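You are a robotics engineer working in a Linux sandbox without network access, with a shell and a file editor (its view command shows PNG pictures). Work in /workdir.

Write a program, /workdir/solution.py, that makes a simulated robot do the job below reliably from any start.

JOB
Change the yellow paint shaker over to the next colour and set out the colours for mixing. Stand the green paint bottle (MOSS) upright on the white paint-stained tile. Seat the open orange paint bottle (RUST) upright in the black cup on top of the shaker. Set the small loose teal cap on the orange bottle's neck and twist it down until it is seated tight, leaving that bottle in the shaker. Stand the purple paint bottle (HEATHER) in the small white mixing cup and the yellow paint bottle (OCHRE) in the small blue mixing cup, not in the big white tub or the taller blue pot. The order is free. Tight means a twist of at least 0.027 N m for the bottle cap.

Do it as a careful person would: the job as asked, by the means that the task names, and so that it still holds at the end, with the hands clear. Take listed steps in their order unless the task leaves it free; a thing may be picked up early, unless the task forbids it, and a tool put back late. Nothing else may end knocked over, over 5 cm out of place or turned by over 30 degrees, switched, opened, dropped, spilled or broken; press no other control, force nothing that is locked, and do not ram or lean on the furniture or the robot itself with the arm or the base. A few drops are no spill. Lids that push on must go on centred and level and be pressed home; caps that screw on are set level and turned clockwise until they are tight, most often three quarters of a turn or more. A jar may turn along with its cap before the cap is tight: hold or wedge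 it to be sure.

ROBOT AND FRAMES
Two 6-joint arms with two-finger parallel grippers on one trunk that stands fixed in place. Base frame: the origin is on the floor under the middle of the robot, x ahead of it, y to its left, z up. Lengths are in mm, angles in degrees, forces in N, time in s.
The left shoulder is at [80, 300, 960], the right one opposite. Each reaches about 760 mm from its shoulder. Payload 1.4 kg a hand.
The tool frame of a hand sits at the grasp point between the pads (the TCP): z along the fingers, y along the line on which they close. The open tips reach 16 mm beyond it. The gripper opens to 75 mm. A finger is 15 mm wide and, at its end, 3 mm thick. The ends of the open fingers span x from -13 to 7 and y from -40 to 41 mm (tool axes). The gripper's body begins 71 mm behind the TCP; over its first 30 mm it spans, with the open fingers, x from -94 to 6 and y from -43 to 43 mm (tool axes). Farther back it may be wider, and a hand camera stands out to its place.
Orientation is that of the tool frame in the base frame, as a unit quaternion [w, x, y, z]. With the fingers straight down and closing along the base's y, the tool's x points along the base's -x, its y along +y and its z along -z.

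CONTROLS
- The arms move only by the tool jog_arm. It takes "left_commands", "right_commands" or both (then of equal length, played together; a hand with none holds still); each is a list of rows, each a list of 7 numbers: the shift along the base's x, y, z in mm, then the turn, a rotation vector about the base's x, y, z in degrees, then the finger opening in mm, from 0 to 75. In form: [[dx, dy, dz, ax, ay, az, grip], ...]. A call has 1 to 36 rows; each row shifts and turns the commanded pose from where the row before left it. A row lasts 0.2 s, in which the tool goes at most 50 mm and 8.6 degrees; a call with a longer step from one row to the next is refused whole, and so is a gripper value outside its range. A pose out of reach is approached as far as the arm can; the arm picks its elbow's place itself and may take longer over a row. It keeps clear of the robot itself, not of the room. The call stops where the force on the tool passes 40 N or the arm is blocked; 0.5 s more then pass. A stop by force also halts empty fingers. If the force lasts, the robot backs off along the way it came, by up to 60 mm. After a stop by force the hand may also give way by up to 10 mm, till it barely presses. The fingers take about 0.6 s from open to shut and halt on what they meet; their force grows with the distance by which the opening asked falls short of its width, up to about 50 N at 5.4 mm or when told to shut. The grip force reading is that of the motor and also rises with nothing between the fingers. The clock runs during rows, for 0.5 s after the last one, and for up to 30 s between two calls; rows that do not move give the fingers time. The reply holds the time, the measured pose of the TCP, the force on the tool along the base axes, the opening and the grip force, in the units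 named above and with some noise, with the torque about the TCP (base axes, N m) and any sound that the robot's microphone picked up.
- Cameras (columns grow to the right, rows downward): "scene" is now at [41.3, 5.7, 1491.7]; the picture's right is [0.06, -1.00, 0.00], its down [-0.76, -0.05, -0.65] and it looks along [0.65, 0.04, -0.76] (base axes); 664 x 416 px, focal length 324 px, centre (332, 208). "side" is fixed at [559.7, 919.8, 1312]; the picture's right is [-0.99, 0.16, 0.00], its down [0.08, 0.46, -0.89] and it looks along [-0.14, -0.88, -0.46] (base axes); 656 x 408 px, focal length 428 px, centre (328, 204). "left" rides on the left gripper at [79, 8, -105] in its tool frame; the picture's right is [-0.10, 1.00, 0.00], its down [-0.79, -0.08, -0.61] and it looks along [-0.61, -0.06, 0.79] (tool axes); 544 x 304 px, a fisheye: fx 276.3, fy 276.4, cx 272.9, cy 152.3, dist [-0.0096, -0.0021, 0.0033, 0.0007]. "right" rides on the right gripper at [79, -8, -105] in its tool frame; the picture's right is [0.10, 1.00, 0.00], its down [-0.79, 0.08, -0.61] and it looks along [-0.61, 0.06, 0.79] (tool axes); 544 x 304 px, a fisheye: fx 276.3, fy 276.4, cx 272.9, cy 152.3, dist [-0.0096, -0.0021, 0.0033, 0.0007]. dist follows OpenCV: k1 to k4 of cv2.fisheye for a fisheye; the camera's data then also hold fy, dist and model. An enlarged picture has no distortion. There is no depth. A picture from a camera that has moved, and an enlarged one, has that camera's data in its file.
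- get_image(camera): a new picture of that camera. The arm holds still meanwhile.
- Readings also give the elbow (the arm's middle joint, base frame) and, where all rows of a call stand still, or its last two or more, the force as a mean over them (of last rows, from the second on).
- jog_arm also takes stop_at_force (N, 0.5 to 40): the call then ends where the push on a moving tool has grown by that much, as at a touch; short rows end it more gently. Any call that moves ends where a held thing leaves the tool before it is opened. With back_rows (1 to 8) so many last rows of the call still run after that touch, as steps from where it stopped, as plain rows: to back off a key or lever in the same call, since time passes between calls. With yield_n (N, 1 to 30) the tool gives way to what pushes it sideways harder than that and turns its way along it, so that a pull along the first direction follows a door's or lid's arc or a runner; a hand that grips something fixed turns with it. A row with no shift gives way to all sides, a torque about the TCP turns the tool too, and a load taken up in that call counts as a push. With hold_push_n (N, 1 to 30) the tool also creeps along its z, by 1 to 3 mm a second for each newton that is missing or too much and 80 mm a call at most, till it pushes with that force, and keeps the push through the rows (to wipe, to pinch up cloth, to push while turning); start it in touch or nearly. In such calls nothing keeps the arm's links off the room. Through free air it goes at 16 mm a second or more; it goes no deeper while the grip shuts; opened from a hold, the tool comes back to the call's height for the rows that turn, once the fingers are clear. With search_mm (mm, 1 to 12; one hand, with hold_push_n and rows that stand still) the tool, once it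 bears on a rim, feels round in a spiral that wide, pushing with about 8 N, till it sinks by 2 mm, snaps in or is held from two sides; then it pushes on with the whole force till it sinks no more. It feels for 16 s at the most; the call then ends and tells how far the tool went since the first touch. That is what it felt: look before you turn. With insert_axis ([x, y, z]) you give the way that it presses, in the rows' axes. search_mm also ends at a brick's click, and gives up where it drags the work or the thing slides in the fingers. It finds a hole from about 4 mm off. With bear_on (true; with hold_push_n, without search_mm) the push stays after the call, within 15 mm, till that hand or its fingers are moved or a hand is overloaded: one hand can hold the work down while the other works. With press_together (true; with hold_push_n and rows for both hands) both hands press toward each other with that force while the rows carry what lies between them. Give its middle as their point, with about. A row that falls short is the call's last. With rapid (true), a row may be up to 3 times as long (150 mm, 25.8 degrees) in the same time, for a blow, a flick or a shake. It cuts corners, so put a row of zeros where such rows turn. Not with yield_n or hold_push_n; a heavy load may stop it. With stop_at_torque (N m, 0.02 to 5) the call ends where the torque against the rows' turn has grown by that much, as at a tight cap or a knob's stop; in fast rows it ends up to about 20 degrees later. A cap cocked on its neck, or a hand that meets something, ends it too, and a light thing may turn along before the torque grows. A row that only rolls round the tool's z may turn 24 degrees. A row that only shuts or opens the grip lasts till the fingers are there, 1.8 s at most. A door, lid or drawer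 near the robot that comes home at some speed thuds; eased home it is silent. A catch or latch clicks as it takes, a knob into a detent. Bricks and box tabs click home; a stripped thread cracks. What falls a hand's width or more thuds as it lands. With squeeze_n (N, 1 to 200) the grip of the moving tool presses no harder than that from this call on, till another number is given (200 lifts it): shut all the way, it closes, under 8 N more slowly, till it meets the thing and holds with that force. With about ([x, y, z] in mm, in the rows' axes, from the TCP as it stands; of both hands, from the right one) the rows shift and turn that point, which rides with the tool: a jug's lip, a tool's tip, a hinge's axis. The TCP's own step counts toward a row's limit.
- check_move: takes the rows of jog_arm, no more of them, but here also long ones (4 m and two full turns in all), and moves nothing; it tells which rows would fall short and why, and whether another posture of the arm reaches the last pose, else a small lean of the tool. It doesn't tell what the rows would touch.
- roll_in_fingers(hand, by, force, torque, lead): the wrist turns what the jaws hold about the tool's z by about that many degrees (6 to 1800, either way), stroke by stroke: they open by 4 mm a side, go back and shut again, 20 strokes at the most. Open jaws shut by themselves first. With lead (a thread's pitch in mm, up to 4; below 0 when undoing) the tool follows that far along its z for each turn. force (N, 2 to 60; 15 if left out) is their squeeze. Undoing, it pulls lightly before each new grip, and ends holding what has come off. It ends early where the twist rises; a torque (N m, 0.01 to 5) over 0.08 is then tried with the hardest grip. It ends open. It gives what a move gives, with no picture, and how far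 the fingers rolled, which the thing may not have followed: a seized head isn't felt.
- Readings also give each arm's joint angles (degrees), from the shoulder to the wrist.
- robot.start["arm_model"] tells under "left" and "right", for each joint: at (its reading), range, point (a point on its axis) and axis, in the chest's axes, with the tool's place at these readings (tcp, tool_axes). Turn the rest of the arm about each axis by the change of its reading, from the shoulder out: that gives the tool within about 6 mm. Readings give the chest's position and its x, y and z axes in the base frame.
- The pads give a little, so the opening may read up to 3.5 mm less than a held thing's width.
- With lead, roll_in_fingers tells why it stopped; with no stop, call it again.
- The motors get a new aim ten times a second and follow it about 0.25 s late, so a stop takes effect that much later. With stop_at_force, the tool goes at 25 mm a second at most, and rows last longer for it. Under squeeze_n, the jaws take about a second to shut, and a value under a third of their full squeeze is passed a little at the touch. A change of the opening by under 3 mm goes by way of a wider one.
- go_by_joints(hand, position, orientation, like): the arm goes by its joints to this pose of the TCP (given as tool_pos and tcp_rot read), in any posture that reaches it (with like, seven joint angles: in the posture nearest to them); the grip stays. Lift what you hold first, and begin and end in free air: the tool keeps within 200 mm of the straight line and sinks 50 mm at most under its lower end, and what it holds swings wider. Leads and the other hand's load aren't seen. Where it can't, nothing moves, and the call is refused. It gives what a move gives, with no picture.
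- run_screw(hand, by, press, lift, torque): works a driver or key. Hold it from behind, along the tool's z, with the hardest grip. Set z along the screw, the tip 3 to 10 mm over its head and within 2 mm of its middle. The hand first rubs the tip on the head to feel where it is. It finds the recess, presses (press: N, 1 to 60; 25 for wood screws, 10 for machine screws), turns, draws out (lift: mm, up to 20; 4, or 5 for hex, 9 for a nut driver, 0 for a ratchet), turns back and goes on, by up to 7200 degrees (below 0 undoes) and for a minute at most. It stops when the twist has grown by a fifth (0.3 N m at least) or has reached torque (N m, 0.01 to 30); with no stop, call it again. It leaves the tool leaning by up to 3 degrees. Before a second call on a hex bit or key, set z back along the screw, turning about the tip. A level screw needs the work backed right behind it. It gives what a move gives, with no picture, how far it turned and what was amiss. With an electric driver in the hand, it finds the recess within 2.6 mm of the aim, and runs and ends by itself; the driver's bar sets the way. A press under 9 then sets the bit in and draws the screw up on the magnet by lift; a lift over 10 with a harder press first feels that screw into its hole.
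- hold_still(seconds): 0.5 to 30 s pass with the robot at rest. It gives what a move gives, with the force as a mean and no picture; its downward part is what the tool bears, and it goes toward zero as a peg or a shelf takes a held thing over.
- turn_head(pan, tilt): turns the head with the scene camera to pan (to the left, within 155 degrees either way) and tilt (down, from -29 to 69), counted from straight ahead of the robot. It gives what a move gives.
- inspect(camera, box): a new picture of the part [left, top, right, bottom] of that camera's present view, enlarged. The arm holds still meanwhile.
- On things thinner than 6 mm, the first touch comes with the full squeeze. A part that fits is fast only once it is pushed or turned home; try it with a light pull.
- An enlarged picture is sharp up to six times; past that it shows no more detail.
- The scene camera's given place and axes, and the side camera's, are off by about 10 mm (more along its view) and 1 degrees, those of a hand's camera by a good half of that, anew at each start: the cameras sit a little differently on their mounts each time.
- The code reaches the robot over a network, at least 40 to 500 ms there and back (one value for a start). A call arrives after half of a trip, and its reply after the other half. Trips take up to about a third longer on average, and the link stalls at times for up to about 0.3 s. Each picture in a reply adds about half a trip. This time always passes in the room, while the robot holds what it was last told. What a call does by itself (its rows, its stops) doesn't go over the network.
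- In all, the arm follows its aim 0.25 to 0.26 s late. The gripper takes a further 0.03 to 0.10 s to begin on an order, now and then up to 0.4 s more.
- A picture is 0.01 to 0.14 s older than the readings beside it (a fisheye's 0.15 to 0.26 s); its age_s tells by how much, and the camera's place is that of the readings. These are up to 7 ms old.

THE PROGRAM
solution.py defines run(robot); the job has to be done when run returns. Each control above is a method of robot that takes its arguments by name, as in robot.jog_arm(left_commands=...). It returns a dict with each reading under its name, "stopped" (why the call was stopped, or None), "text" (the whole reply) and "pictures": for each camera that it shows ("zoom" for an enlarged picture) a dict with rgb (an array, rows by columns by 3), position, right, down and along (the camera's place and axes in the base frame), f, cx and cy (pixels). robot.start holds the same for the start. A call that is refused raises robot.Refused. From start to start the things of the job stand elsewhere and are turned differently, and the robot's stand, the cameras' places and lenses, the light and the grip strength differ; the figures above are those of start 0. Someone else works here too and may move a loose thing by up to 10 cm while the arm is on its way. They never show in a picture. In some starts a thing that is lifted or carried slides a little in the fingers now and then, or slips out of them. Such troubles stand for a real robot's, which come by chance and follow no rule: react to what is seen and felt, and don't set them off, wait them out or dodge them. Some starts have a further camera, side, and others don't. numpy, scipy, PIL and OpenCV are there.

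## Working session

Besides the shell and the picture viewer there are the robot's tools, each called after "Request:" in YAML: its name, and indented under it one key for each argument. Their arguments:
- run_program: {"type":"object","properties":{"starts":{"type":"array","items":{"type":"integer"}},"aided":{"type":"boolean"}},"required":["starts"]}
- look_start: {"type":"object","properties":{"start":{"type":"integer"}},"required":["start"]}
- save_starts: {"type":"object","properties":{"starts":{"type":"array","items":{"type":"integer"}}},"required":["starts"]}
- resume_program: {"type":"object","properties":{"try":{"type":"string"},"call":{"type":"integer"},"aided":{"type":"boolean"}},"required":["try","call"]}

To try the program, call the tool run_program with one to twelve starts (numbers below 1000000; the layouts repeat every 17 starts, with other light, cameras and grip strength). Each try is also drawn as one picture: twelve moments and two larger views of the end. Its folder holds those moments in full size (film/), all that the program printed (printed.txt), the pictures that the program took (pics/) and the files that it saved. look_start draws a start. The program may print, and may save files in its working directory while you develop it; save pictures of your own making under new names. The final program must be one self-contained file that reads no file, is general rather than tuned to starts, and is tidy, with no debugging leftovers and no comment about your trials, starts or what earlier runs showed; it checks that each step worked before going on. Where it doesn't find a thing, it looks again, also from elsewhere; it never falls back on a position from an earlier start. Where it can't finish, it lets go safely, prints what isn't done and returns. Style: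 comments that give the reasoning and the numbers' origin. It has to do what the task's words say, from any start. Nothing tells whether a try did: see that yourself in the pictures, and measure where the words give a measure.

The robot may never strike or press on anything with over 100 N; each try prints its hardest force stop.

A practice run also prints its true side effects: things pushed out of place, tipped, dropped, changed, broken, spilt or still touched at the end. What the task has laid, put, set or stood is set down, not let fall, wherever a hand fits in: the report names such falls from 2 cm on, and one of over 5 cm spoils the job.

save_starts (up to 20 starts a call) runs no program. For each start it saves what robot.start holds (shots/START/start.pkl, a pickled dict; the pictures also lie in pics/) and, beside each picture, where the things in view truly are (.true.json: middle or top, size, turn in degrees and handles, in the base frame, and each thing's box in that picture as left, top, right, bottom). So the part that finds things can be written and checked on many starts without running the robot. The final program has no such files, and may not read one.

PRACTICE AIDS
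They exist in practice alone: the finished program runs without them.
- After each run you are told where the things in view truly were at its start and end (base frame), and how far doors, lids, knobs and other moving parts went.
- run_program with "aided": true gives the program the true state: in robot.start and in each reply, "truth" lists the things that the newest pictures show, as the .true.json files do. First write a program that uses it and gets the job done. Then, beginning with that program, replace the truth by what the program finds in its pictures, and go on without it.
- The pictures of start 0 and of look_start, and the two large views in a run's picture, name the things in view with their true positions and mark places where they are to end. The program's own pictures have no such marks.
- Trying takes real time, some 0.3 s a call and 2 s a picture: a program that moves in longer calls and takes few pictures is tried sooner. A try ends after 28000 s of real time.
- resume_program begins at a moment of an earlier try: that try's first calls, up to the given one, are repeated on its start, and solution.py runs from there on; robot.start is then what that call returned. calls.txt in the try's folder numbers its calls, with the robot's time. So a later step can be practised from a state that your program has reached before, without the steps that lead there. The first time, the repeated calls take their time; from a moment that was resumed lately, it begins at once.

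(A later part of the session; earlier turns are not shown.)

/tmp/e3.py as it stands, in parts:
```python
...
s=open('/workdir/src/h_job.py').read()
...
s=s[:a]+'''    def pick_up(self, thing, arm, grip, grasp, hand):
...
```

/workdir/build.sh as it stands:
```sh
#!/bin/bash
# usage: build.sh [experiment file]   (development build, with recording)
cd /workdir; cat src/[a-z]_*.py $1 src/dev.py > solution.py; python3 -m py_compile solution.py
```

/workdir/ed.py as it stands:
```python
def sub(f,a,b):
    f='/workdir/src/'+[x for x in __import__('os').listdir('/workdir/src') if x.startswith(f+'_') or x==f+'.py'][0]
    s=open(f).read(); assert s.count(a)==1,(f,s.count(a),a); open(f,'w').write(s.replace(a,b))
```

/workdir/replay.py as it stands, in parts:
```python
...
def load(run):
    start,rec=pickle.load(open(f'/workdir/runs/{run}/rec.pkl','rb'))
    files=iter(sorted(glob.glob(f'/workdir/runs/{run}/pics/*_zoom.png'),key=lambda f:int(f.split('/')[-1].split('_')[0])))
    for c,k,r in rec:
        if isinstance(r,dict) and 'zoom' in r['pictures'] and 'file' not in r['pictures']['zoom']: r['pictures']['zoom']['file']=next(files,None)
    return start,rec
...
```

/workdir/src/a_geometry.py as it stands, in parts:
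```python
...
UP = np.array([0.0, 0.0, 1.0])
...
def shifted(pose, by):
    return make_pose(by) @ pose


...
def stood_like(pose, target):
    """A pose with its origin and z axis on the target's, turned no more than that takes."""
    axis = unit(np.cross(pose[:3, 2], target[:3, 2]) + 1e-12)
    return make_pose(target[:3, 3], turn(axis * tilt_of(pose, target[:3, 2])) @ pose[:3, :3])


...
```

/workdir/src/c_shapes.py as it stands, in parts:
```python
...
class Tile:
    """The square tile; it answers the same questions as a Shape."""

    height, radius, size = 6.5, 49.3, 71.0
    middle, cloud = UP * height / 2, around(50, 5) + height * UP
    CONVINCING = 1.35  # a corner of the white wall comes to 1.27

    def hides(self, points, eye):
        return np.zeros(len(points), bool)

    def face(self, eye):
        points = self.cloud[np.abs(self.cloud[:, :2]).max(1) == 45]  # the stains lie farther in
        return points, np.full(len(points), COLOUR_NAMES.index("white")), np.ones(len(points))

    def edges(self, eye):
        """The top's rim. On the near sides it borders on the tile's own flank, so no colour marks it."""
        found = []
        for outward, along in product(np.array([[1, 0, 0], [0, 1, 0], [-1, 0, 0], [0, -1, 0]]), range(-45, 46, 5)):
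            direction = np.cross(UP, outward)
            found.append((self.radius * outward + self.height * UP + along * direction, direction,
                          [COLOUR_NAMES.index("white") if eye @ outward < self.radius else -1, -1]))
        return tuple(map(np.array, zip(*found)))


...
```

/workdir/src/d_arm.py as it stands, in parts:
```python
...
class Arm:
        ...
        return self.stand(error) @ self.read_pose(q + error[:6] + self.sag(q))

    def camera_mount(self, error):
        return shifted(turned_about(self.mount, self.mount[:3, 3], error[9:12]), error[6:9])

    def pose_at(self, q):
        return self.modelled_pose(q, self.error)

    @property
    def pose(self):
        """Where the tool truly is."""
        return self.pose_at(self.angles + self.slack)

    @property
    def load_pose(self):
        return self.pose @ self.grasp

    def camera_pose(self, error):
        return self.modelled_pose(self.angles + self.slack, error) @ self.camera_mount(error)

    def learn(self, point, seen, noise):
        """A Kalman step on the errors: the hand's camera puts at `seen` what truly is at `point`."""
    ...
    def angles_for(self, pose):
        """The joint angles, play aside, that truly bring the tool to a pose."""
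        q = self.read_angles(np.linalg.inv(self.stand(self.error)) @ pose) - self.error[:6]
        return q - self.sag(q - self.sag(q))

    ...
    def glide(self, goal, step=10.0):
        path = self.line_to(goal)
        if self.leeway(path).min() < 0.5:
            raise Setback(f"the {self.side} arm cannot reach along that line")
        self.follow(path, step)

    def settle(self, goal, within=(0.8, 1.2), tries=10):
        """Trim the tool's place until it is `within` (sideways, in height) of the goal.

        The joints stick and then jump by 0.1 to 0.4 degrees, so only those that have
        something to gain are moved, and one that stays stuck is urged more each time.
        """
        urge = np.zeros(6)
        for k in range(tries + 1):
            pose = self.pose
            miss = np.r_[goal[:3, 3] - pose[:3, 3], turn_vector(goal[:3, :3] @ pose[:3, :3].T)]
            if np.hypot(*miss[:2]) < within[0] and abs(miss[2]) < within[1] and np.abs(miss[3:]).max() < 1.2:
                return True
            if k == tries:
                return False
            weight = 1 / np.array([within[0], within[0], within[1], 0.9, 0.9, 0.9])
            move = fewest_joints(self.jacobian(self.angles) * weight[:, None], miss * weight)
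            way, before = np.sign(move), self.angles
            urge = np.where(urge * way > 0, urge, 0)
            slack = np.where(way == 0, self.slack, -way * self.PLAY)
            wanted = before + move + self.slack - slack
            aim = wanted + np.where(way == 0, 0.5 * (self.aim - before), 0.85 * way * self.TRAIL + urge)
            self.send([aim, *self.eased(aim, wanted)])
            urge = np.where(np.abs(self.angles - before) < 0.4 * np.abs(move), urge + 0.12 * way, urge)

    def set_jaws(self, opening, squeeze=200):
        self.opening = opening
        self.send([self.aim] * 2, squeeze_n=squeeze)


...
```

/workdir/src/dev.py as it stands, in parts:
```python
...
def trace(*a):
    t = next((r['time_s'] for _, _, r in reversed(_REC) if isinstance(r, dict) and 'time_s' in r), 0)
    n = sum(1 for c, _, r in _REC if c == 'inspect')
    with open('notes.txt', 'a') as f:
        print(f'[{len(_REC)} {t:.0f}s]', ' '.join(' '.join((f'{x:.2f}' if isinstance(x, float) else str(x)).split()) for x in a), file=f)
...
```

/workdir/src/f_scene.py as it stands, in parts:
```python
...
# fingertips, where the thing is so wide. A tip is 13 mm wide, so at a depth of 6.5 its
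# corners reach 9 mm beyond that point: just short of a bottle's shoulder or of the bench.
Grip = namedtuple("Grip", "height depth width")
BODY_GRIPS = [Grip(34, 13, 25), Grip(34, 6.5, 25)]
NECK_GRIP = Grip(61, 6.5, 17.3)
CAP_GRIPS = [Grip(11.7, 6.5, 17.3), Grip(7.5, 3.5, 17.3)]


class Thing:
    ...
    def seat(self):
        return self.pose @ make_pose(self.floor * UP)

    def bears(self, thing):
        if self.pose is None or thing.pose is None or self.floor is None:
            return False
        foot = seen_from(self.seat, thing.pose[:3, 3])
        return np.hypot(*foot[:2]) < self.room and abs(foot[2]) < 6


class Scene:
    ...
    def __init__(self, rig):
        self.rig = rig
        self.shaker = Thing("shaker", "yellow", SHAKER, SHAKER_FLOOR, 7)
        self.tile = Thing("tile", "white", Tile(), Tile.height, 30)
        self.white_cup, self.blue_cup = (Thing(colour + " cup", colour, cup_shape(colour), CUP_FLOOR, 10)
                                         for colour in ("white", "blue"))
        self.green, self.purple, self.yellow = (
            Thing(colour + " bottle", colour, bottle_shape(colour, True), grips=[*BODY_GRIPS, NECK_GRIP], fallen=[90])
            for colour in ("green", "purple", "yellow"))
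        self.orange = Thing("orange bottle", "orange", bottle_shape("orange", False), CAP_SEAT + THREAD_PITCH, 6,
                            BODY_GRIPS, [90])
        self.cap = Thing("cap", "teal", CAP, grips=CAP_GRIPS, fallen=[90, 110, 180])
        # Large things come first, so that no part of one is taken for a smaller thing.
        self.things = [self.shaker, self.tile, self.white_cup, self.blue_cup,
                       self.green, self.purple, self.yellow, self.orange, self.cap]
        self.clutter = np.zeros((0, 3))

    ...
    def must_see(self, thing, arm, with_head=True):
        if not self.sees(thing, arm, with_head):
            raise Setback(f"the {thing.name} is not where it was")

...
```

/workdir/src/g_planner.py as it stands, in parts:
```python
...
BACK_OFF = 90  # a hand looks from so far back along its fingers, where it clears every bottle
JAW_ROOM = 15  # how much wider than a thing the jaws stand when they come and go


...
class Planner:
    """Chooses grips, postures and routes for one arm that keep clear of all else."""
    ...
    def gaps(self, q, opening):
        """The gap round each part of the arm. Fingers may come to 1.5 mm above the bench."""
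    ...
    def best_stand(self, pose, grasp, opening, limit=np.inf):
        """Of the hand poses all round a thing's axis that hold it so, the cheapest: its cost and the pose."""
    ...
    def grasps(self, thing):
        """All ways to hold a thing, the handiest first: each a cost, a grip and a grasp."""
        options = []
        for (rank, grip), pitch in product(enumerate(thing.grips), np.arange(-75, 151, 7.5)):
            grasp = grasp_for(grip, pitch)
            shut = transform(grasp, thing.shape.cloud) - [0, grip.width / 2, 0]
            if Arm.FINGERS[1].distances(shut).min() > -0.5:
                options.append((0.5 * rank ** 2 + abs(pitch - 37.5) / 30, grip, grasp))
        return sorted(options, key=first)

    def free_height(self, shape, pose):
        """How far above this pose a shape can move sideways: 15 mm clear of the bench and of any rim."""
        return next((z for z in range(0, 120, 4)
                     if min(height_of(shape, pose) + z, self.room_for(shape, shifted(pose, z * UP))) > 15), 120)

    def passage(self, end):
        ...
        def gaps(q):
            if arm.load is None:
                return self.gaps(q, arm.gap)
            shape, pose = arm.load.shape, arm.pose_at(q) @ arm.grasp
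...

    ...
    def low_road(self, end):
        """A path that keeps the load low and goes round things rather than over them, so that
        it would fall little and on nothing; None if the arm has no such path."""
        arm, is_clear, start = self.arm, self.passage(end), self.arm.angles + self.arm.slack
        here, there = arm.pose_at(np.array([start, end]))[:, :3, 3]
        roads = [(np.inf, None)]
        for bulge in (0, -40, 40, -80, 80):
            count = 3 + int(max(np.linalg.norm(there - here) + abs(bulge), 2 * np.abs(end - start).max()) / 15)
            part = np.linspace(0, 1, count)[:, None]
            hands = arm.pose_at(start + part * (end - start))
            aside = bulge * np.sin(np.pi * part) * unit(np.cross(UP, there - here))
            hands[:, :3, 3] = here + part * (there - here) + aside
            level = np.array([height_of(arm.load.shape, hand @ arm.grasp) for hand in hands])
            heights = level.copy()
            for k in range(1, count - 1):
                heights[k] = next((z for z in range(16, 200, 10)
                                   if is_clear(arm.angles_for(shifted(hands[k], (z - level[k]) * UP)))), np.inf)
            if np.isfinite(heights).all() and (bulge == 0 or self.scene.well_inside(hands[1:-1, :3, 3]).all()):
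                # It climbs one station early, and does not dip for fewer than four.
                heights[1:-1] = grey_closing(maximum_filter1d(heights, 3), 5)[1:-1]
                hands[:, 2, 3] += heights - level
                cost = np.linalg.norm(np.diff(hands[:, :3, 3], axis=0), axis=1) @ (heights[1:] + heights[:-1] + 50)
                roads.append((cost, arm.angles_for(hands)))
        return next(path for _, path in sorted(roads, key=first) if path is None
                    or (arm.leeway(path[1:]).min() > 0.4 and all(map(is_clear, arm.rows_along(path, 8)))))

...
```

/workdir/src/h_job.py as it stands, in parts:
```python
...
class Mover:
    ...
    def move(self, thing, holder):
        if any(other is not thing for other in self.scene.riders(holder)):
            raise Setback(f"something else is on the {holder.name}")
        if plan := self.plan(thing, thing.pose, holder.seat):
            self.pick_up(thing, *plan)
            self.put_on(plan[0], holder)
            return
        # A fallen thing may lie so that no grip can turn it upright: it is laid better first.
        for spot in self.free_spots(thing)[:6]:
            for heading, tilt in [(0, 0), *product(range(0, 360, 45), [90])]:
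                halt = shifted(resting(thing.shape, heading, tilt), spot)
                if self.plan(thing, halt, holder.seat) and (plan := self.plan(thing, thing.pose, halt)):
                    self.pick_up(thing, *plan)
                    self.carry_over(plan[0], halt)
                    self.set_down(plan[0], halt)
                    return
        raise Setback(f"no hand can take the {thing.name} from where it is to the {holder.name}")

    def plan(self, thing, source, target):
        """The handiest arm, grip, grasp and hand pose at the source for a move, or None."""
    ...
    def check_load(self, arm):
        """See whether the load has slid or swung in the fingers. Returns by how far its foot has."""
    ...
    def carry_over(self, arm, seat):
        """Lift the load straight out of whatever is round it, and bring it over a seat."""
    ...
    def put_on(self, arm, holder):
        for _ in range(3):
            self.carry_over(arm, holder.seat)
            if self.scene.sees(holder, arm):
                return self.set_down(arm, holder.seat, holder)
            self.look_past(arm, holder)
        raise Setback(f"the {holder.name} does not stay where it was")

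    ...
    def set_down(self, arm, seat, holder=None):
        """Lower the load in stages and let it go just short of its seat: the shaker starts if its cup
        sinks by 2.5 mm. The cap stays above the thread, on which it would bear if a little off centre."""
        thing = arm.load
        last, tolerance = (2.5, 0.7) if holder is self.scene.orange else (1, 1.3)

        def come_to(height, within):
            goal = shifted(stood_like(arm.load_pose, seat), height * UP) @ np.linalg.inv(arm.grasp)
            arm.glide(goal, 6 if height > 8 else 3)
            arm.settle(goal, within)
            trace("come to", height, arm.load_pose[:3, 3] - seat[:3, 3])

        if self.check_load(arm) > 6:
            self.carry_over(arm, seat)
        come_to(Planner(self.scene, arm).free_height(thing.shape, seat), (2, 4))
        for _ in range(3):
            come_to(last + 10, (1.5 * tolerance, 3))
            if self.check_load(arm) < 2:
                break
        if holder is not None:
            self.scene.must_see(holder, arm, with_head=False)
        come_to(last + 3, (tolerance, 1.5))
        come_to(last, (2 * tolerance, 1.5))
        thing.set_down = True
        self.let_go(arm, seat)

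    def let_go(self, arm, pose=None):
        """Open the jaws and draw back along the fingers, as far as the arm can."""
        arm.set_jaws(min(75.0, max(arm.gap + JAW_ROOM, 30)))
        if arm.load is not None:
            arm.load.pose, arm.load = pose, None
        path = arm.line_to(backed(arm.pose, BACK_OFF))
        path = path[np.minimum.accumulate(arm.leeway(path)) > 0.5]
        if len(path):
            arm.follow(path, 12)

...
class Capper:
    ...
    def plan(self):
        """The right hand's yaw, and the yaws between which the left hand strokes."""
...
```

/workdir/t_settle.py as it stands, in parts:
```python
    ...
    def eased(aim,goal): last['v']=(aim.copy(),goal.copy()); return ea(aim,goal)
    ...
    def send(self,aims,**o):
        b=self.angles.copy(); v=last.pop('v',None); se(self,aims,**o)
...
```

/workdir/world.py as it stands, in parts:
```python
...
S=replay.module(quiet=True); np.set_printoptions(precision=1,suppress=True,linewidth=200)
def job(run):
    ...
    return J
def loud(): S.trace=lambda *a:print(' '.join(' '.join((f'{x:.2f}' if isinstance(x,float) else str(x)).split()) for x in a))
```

```bash
cd /workdir && python3 - <<'EOF'
from ed import sub
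sub('f','''# corners reach 9 mm beyond that point: just short of a bottle's shoulder or of the bench.
Grip = namedtuple("Grip", "height depth width")
BODY_GRIPS = [Grip(34, 13, 25), Grip(34, 6.5, 25)]
NECK_GRIP = Grip(61, 6.5, 17.3)
CAP_GRIPS = [Grip(11.7, 6.5, 17.3), Grip(7.5, 3.5, 17.3)]
''','''# corners reach 9 mm beyond that point: just short of a bottle's shoulder or of the bench.
# A grip costs the more, the less the thing may slide before it is lost.
Grip = namedtuple("Grip", "height depth width cost", defaults=[0])
BODY_GRIP, NECK_GRIP = Grip(36, 6.5, 25), Grip(61, 6.5, 17.3, 7)
CAP_GRIPS = [Grip(11.7, 6.5, 17.3), Grip(7.5, 3.5, 17.3, 0.5)]
''')
sub('f','grips=[*BODY_GRIPS, NECK_GRIP]','grips=[BODY_GRIP, NECK_GRIP]')
sub('f','BODY_GRIPS, [90])','[BODY_GRIP], [90])')
sub('f','''    def bears(self, thing):''','''    @property
    def entry(self):
        """The seat, or in a cup so far above it that jaws round a bottle's body can open over the rim."""
        return shifted(self.seat, 18 * self.shape.hollow * UP)

    def bears(self, thing):''')
sub('c','''    height, radius, size = 6.5, 49.3, 71.0
''','''    height, radius, size, hollow = 6.5, 49.3, 71.0, False
''')
sub('g','''JAW_ROOM = 15  # how much wider than a thing the jaws stand when they come and go
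''','''JAW_ROOM, JAW_SLIT = 15, 6  # how much wider than a thing the jaws stand to come and go, and to let it go
HEADROOM = 22  # under a carried thing: enough for it to slide as far as its grip allows
''')
sub('g','''for (rank, grip), pitch in product(enumerate(thing.grips), np.arange''','''for grip, pitch in product(thing.grips, np.arange''')
sub('g','0.5 * rank ** 2 + abs','grip.cost + abs')
sub('g','''sideways: 15 mm clear of the bench and of any rim."""''','''sideways, clear of the bench and of any rim."""''')
sub('g','''shifted(pose, z * UP))) > 15), 120)
''','''shifted(pose, z * UP))) > HEADROOM), 120)

    def lowest_fit(self, hand, opening, gap):
        """How far above this pose the hand has such a gap all round; 18 mm at most."""
        return next((z for z in range(18)
                     if self.gaps(self.arm.angles_for(shifted(hand, z * UP)), opening).min() > gap), 18)
''')
sub('g','range(16, 200, 10)','range(HEADROOM, 200, 10)')
sub('h','if plan := self.plan(thing, thing.pose, holder.seat):','if plan := self.plan(thing, thing.pose, holder.entry):')
sub('h','if self.plan(thing, halt, holder.seat) and','if self.plan(thing, halt, holder.entry) and')
sub('h','self.carry_over(arm, holder.seat)','self.carry_over(arm, holder.entry)')
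sub('h','''        sinks by 2.5 mm. The cap stays above the thread, on which it would bear if a little off centre."""
        thing = arm.load
        last, tolerance = (2.5, 0.7) if holder is self.scene.orange else (1, 1.3)

        def come_to(height, within):
            goal = shifted(stood_like(arm.load_pose, seat), height * UP) @ np.linalg.inv(arm.grasp)
            arm.glide(goal, 6 if height > 8 else 3)
            arm.settle(goal, within)
            trace("come to", height, arm.load_pose[:3, 3] - seat[:3, 3])

        if self.check_load(arm) > 6:
            self.carry_over(arm, seat)
        come_to(Planner(self.scene, arm).free_height(thing.shape, seat), (2, 4))
        for _ in range(3):
            come_to(last + 10, (1.5 * tolerance, 3))
            if self.check_load(arm) < 2:
                break
        if holder is not None:
            self.scene.must_see(holder, arm, with_head=False)
        come_to(last + 3, (tolerance, 1.5))
        come_to(last, (2 * tolerance, 1.5))
        thing.set_down = True
''','''        sinks by 2.5 mm. The cap stays above the thread, on which it would bear if a little off centre.
        In a cup, the fingers go as deep as they fit, and the bottle slides the last bit between them."""
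        thing, planner = arm.load, Planner(self.scene, arm)
        short, tolerance = (2.5, 0.7) if holder is self.scene.orange else (1, 1.3)

        def seated():
            return stood_like(arm.load_pose, seat) @ np.linalg.inv(arm.grasp)

        def last():
            return max(short, planner.lowest_fit(seated(), arm.gap + JAW_SLIT, 0.5))

        def come_to(height, step, within):
            goal = shifted(seated(), height * UP)
            arm.glide(goal, step)
            arm.settle(goal, within)
            trace("come to", height, arm.load_pose[:3, 3] - seat[:3, 3])

        if self.check_load(arm) > 6:
            self.carry_over(arm, seat if holder is None else holder.entry)
        come_to(planner.free_height(thing.shape, seat), 6, (2, 4))
        for _ in range(3):
            come_to(last() + 10, 6, (1.5 * tolerance, 3))
            if self.check_load(arm) < 2:
                break
        if holder is not None:
            self.scene.must_see(holder, arm, with_head=False)
        come_to(last() + 3, 3, (tolerance, 1.5))
        come_to(last(), 3, (2 * tolerance, 1.5))
        thing.set_down = True
''')
sub('h','''        arm.set_jaws(min(75.0, max(arm.gap + JAW_ROOM, 30)))
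        if arm.load is not None:
            arm.load.pose, arm.load = pose, None
''','''        opening = np.clip(arm.gap + JAW_ROOM, 30, 75)
        rise = Planner(self.scene, arm).lowest_fit(arm.pose, opening, 3) if pose is not None else 0
        if arm.load is not None:
            arm.load.pose, arm.load = pose, None
        if rise:
            arm.set_jaws(min(arm.gap + JAW_SLIT, 75))
            arm.glide(shifted(arm.pose, (rise + 2) * UP), 3)
        arm.set_jaws(opening)
''')
sub('d','''self.send([aim, *self.eased(aim, wanted)])''','''self.send([aim] * 3 + self.eased(aim, wanted))''')
EOF
./build.sh && cat > t_plan.py <<'EOF'
from world import *
import sys,time
loud()
for r in sys.argv[1:]:
    tr=S.trace; S.trace=lambda *a:None; J=job(r); S.trace=tr; s=J.scene; print(r)
    for t,h in ((s.green,s.tile),(s.orange,s.shaker),(s.cap,s.orange),(s.purple,s.white_cup),(s.yellow,s.blue_cup)):
        p=J.mover.plan(t,t.pose,h.entry)
        if h.shape.hollow:
            arm=p[0]; P=S.Planner(s,arm,t); hand=S.shifted(P.best_stand(h.entry,p[2],p[1].width+15)[1],-18*S.UP); z=P.lowest_fit(hand,30,0.5); print('   release',z,'rise',P.lowest_fit(S.shifted(hand,z*S.UP),39,3),h.pose[:3,3])
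        t.pose=h.seat
EOF
ls runs/*/world.pkl; OMP_NUM_THREADS=1 timeout 550 python3 t_plan.py $(ls runs/*/world.pkl | cut -d/ -f2)
```

```text
runs/014_start2/world.pkl
runs/014_start3/world.pkl
runs/014_start6/world.pkl
runs/015_start7/world.pkl
014_start2
plan green bottle 0.52 ('left', (36, 6.5, 25, 0), 38, -20)
plan orange bottle 0.48 ('left', (36, 6.5, 25, 0), 38, -10)
plan cap 2.63 ('left', (11.7, 6.5, 17.3, 0), 38, -10)
plan purple bottle 3.61 ('right', (36, 6.5, 25, 0), 38, -10)
   release 5 rise 12 [ 515.5 -462.4  800. ]
plan yellow bottle 3.61 ('right', (36, 6.5, 25, 0), 38, 10)
   release 5 rise 12 [ 560.6 -124.3  800. ]
014_start3
plan green bottle 0.52 ('left', (36, 6.5, 25, 0), 38, -20)
plan orange bottle 0.51 ('left', (36, 6.5, 25, 0), 38, 0)
plan cap 2.68 ('left', (11.7, 6.5, 17.3, 0), 38, 0)
plan purple bottle 3.60 ('right', (36, 6.5, 25, 0), 38, -10)
   release 4 rise 13 [ 593.8 -382.7  800. ]
plan yellow bottle 5.33 ('right', (36, 6.5, 25, 0), 52, 10)
   release 6 rise 10 [ 727.5 -211.6  800. ]
014_start6
plan green bottle 0.50 ('left', (36, 6.5, 25, 0), 38, -20)
plan orange bottle 0.51 ('left', (36, 6.5, 25, 0), 38, -10)
plan cap 2.61 ('left', (11.7, 6.5, 17.3, 0), 38, -11)
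plan purple bottle 3.64 ('right', (36, 6.5, 25, 0), 38, -10)
   release 4 rise 13 [ 633.4 -390.6  800. ]
plan yellow bottle 3.64 ('right', (36, 6.5, 25, 0), 38, 10)
   release 4 rise 13 [ 586.  -225.1  800. ]
015_start7
plan green bottle 0.50 ('left', (36, 6.5, 25, 0), 38, -20)
plan orange bottle 0.60 ('left', (36, 6.5, 25, 0), 38, 0)
plan cap 2.60 ('left', (11.7, 6.5, 17.3, 0), 38, -10)
plan purple bottle 3.66 ('right', (36, 6.5, 25, 0), 38, -20)
   release 4 rise 13 [ 614.9 -454.4  800. ]
plan yellow bottle 3.63 ('right', (36, 6.5, 25, 0), 38, 0)
   release 5 rise 12 [ 559.4 -112.9  800. ]
```

```bash
cd /workdir && cp solution.py old/sol_017.py
```

```text
(no output)
```

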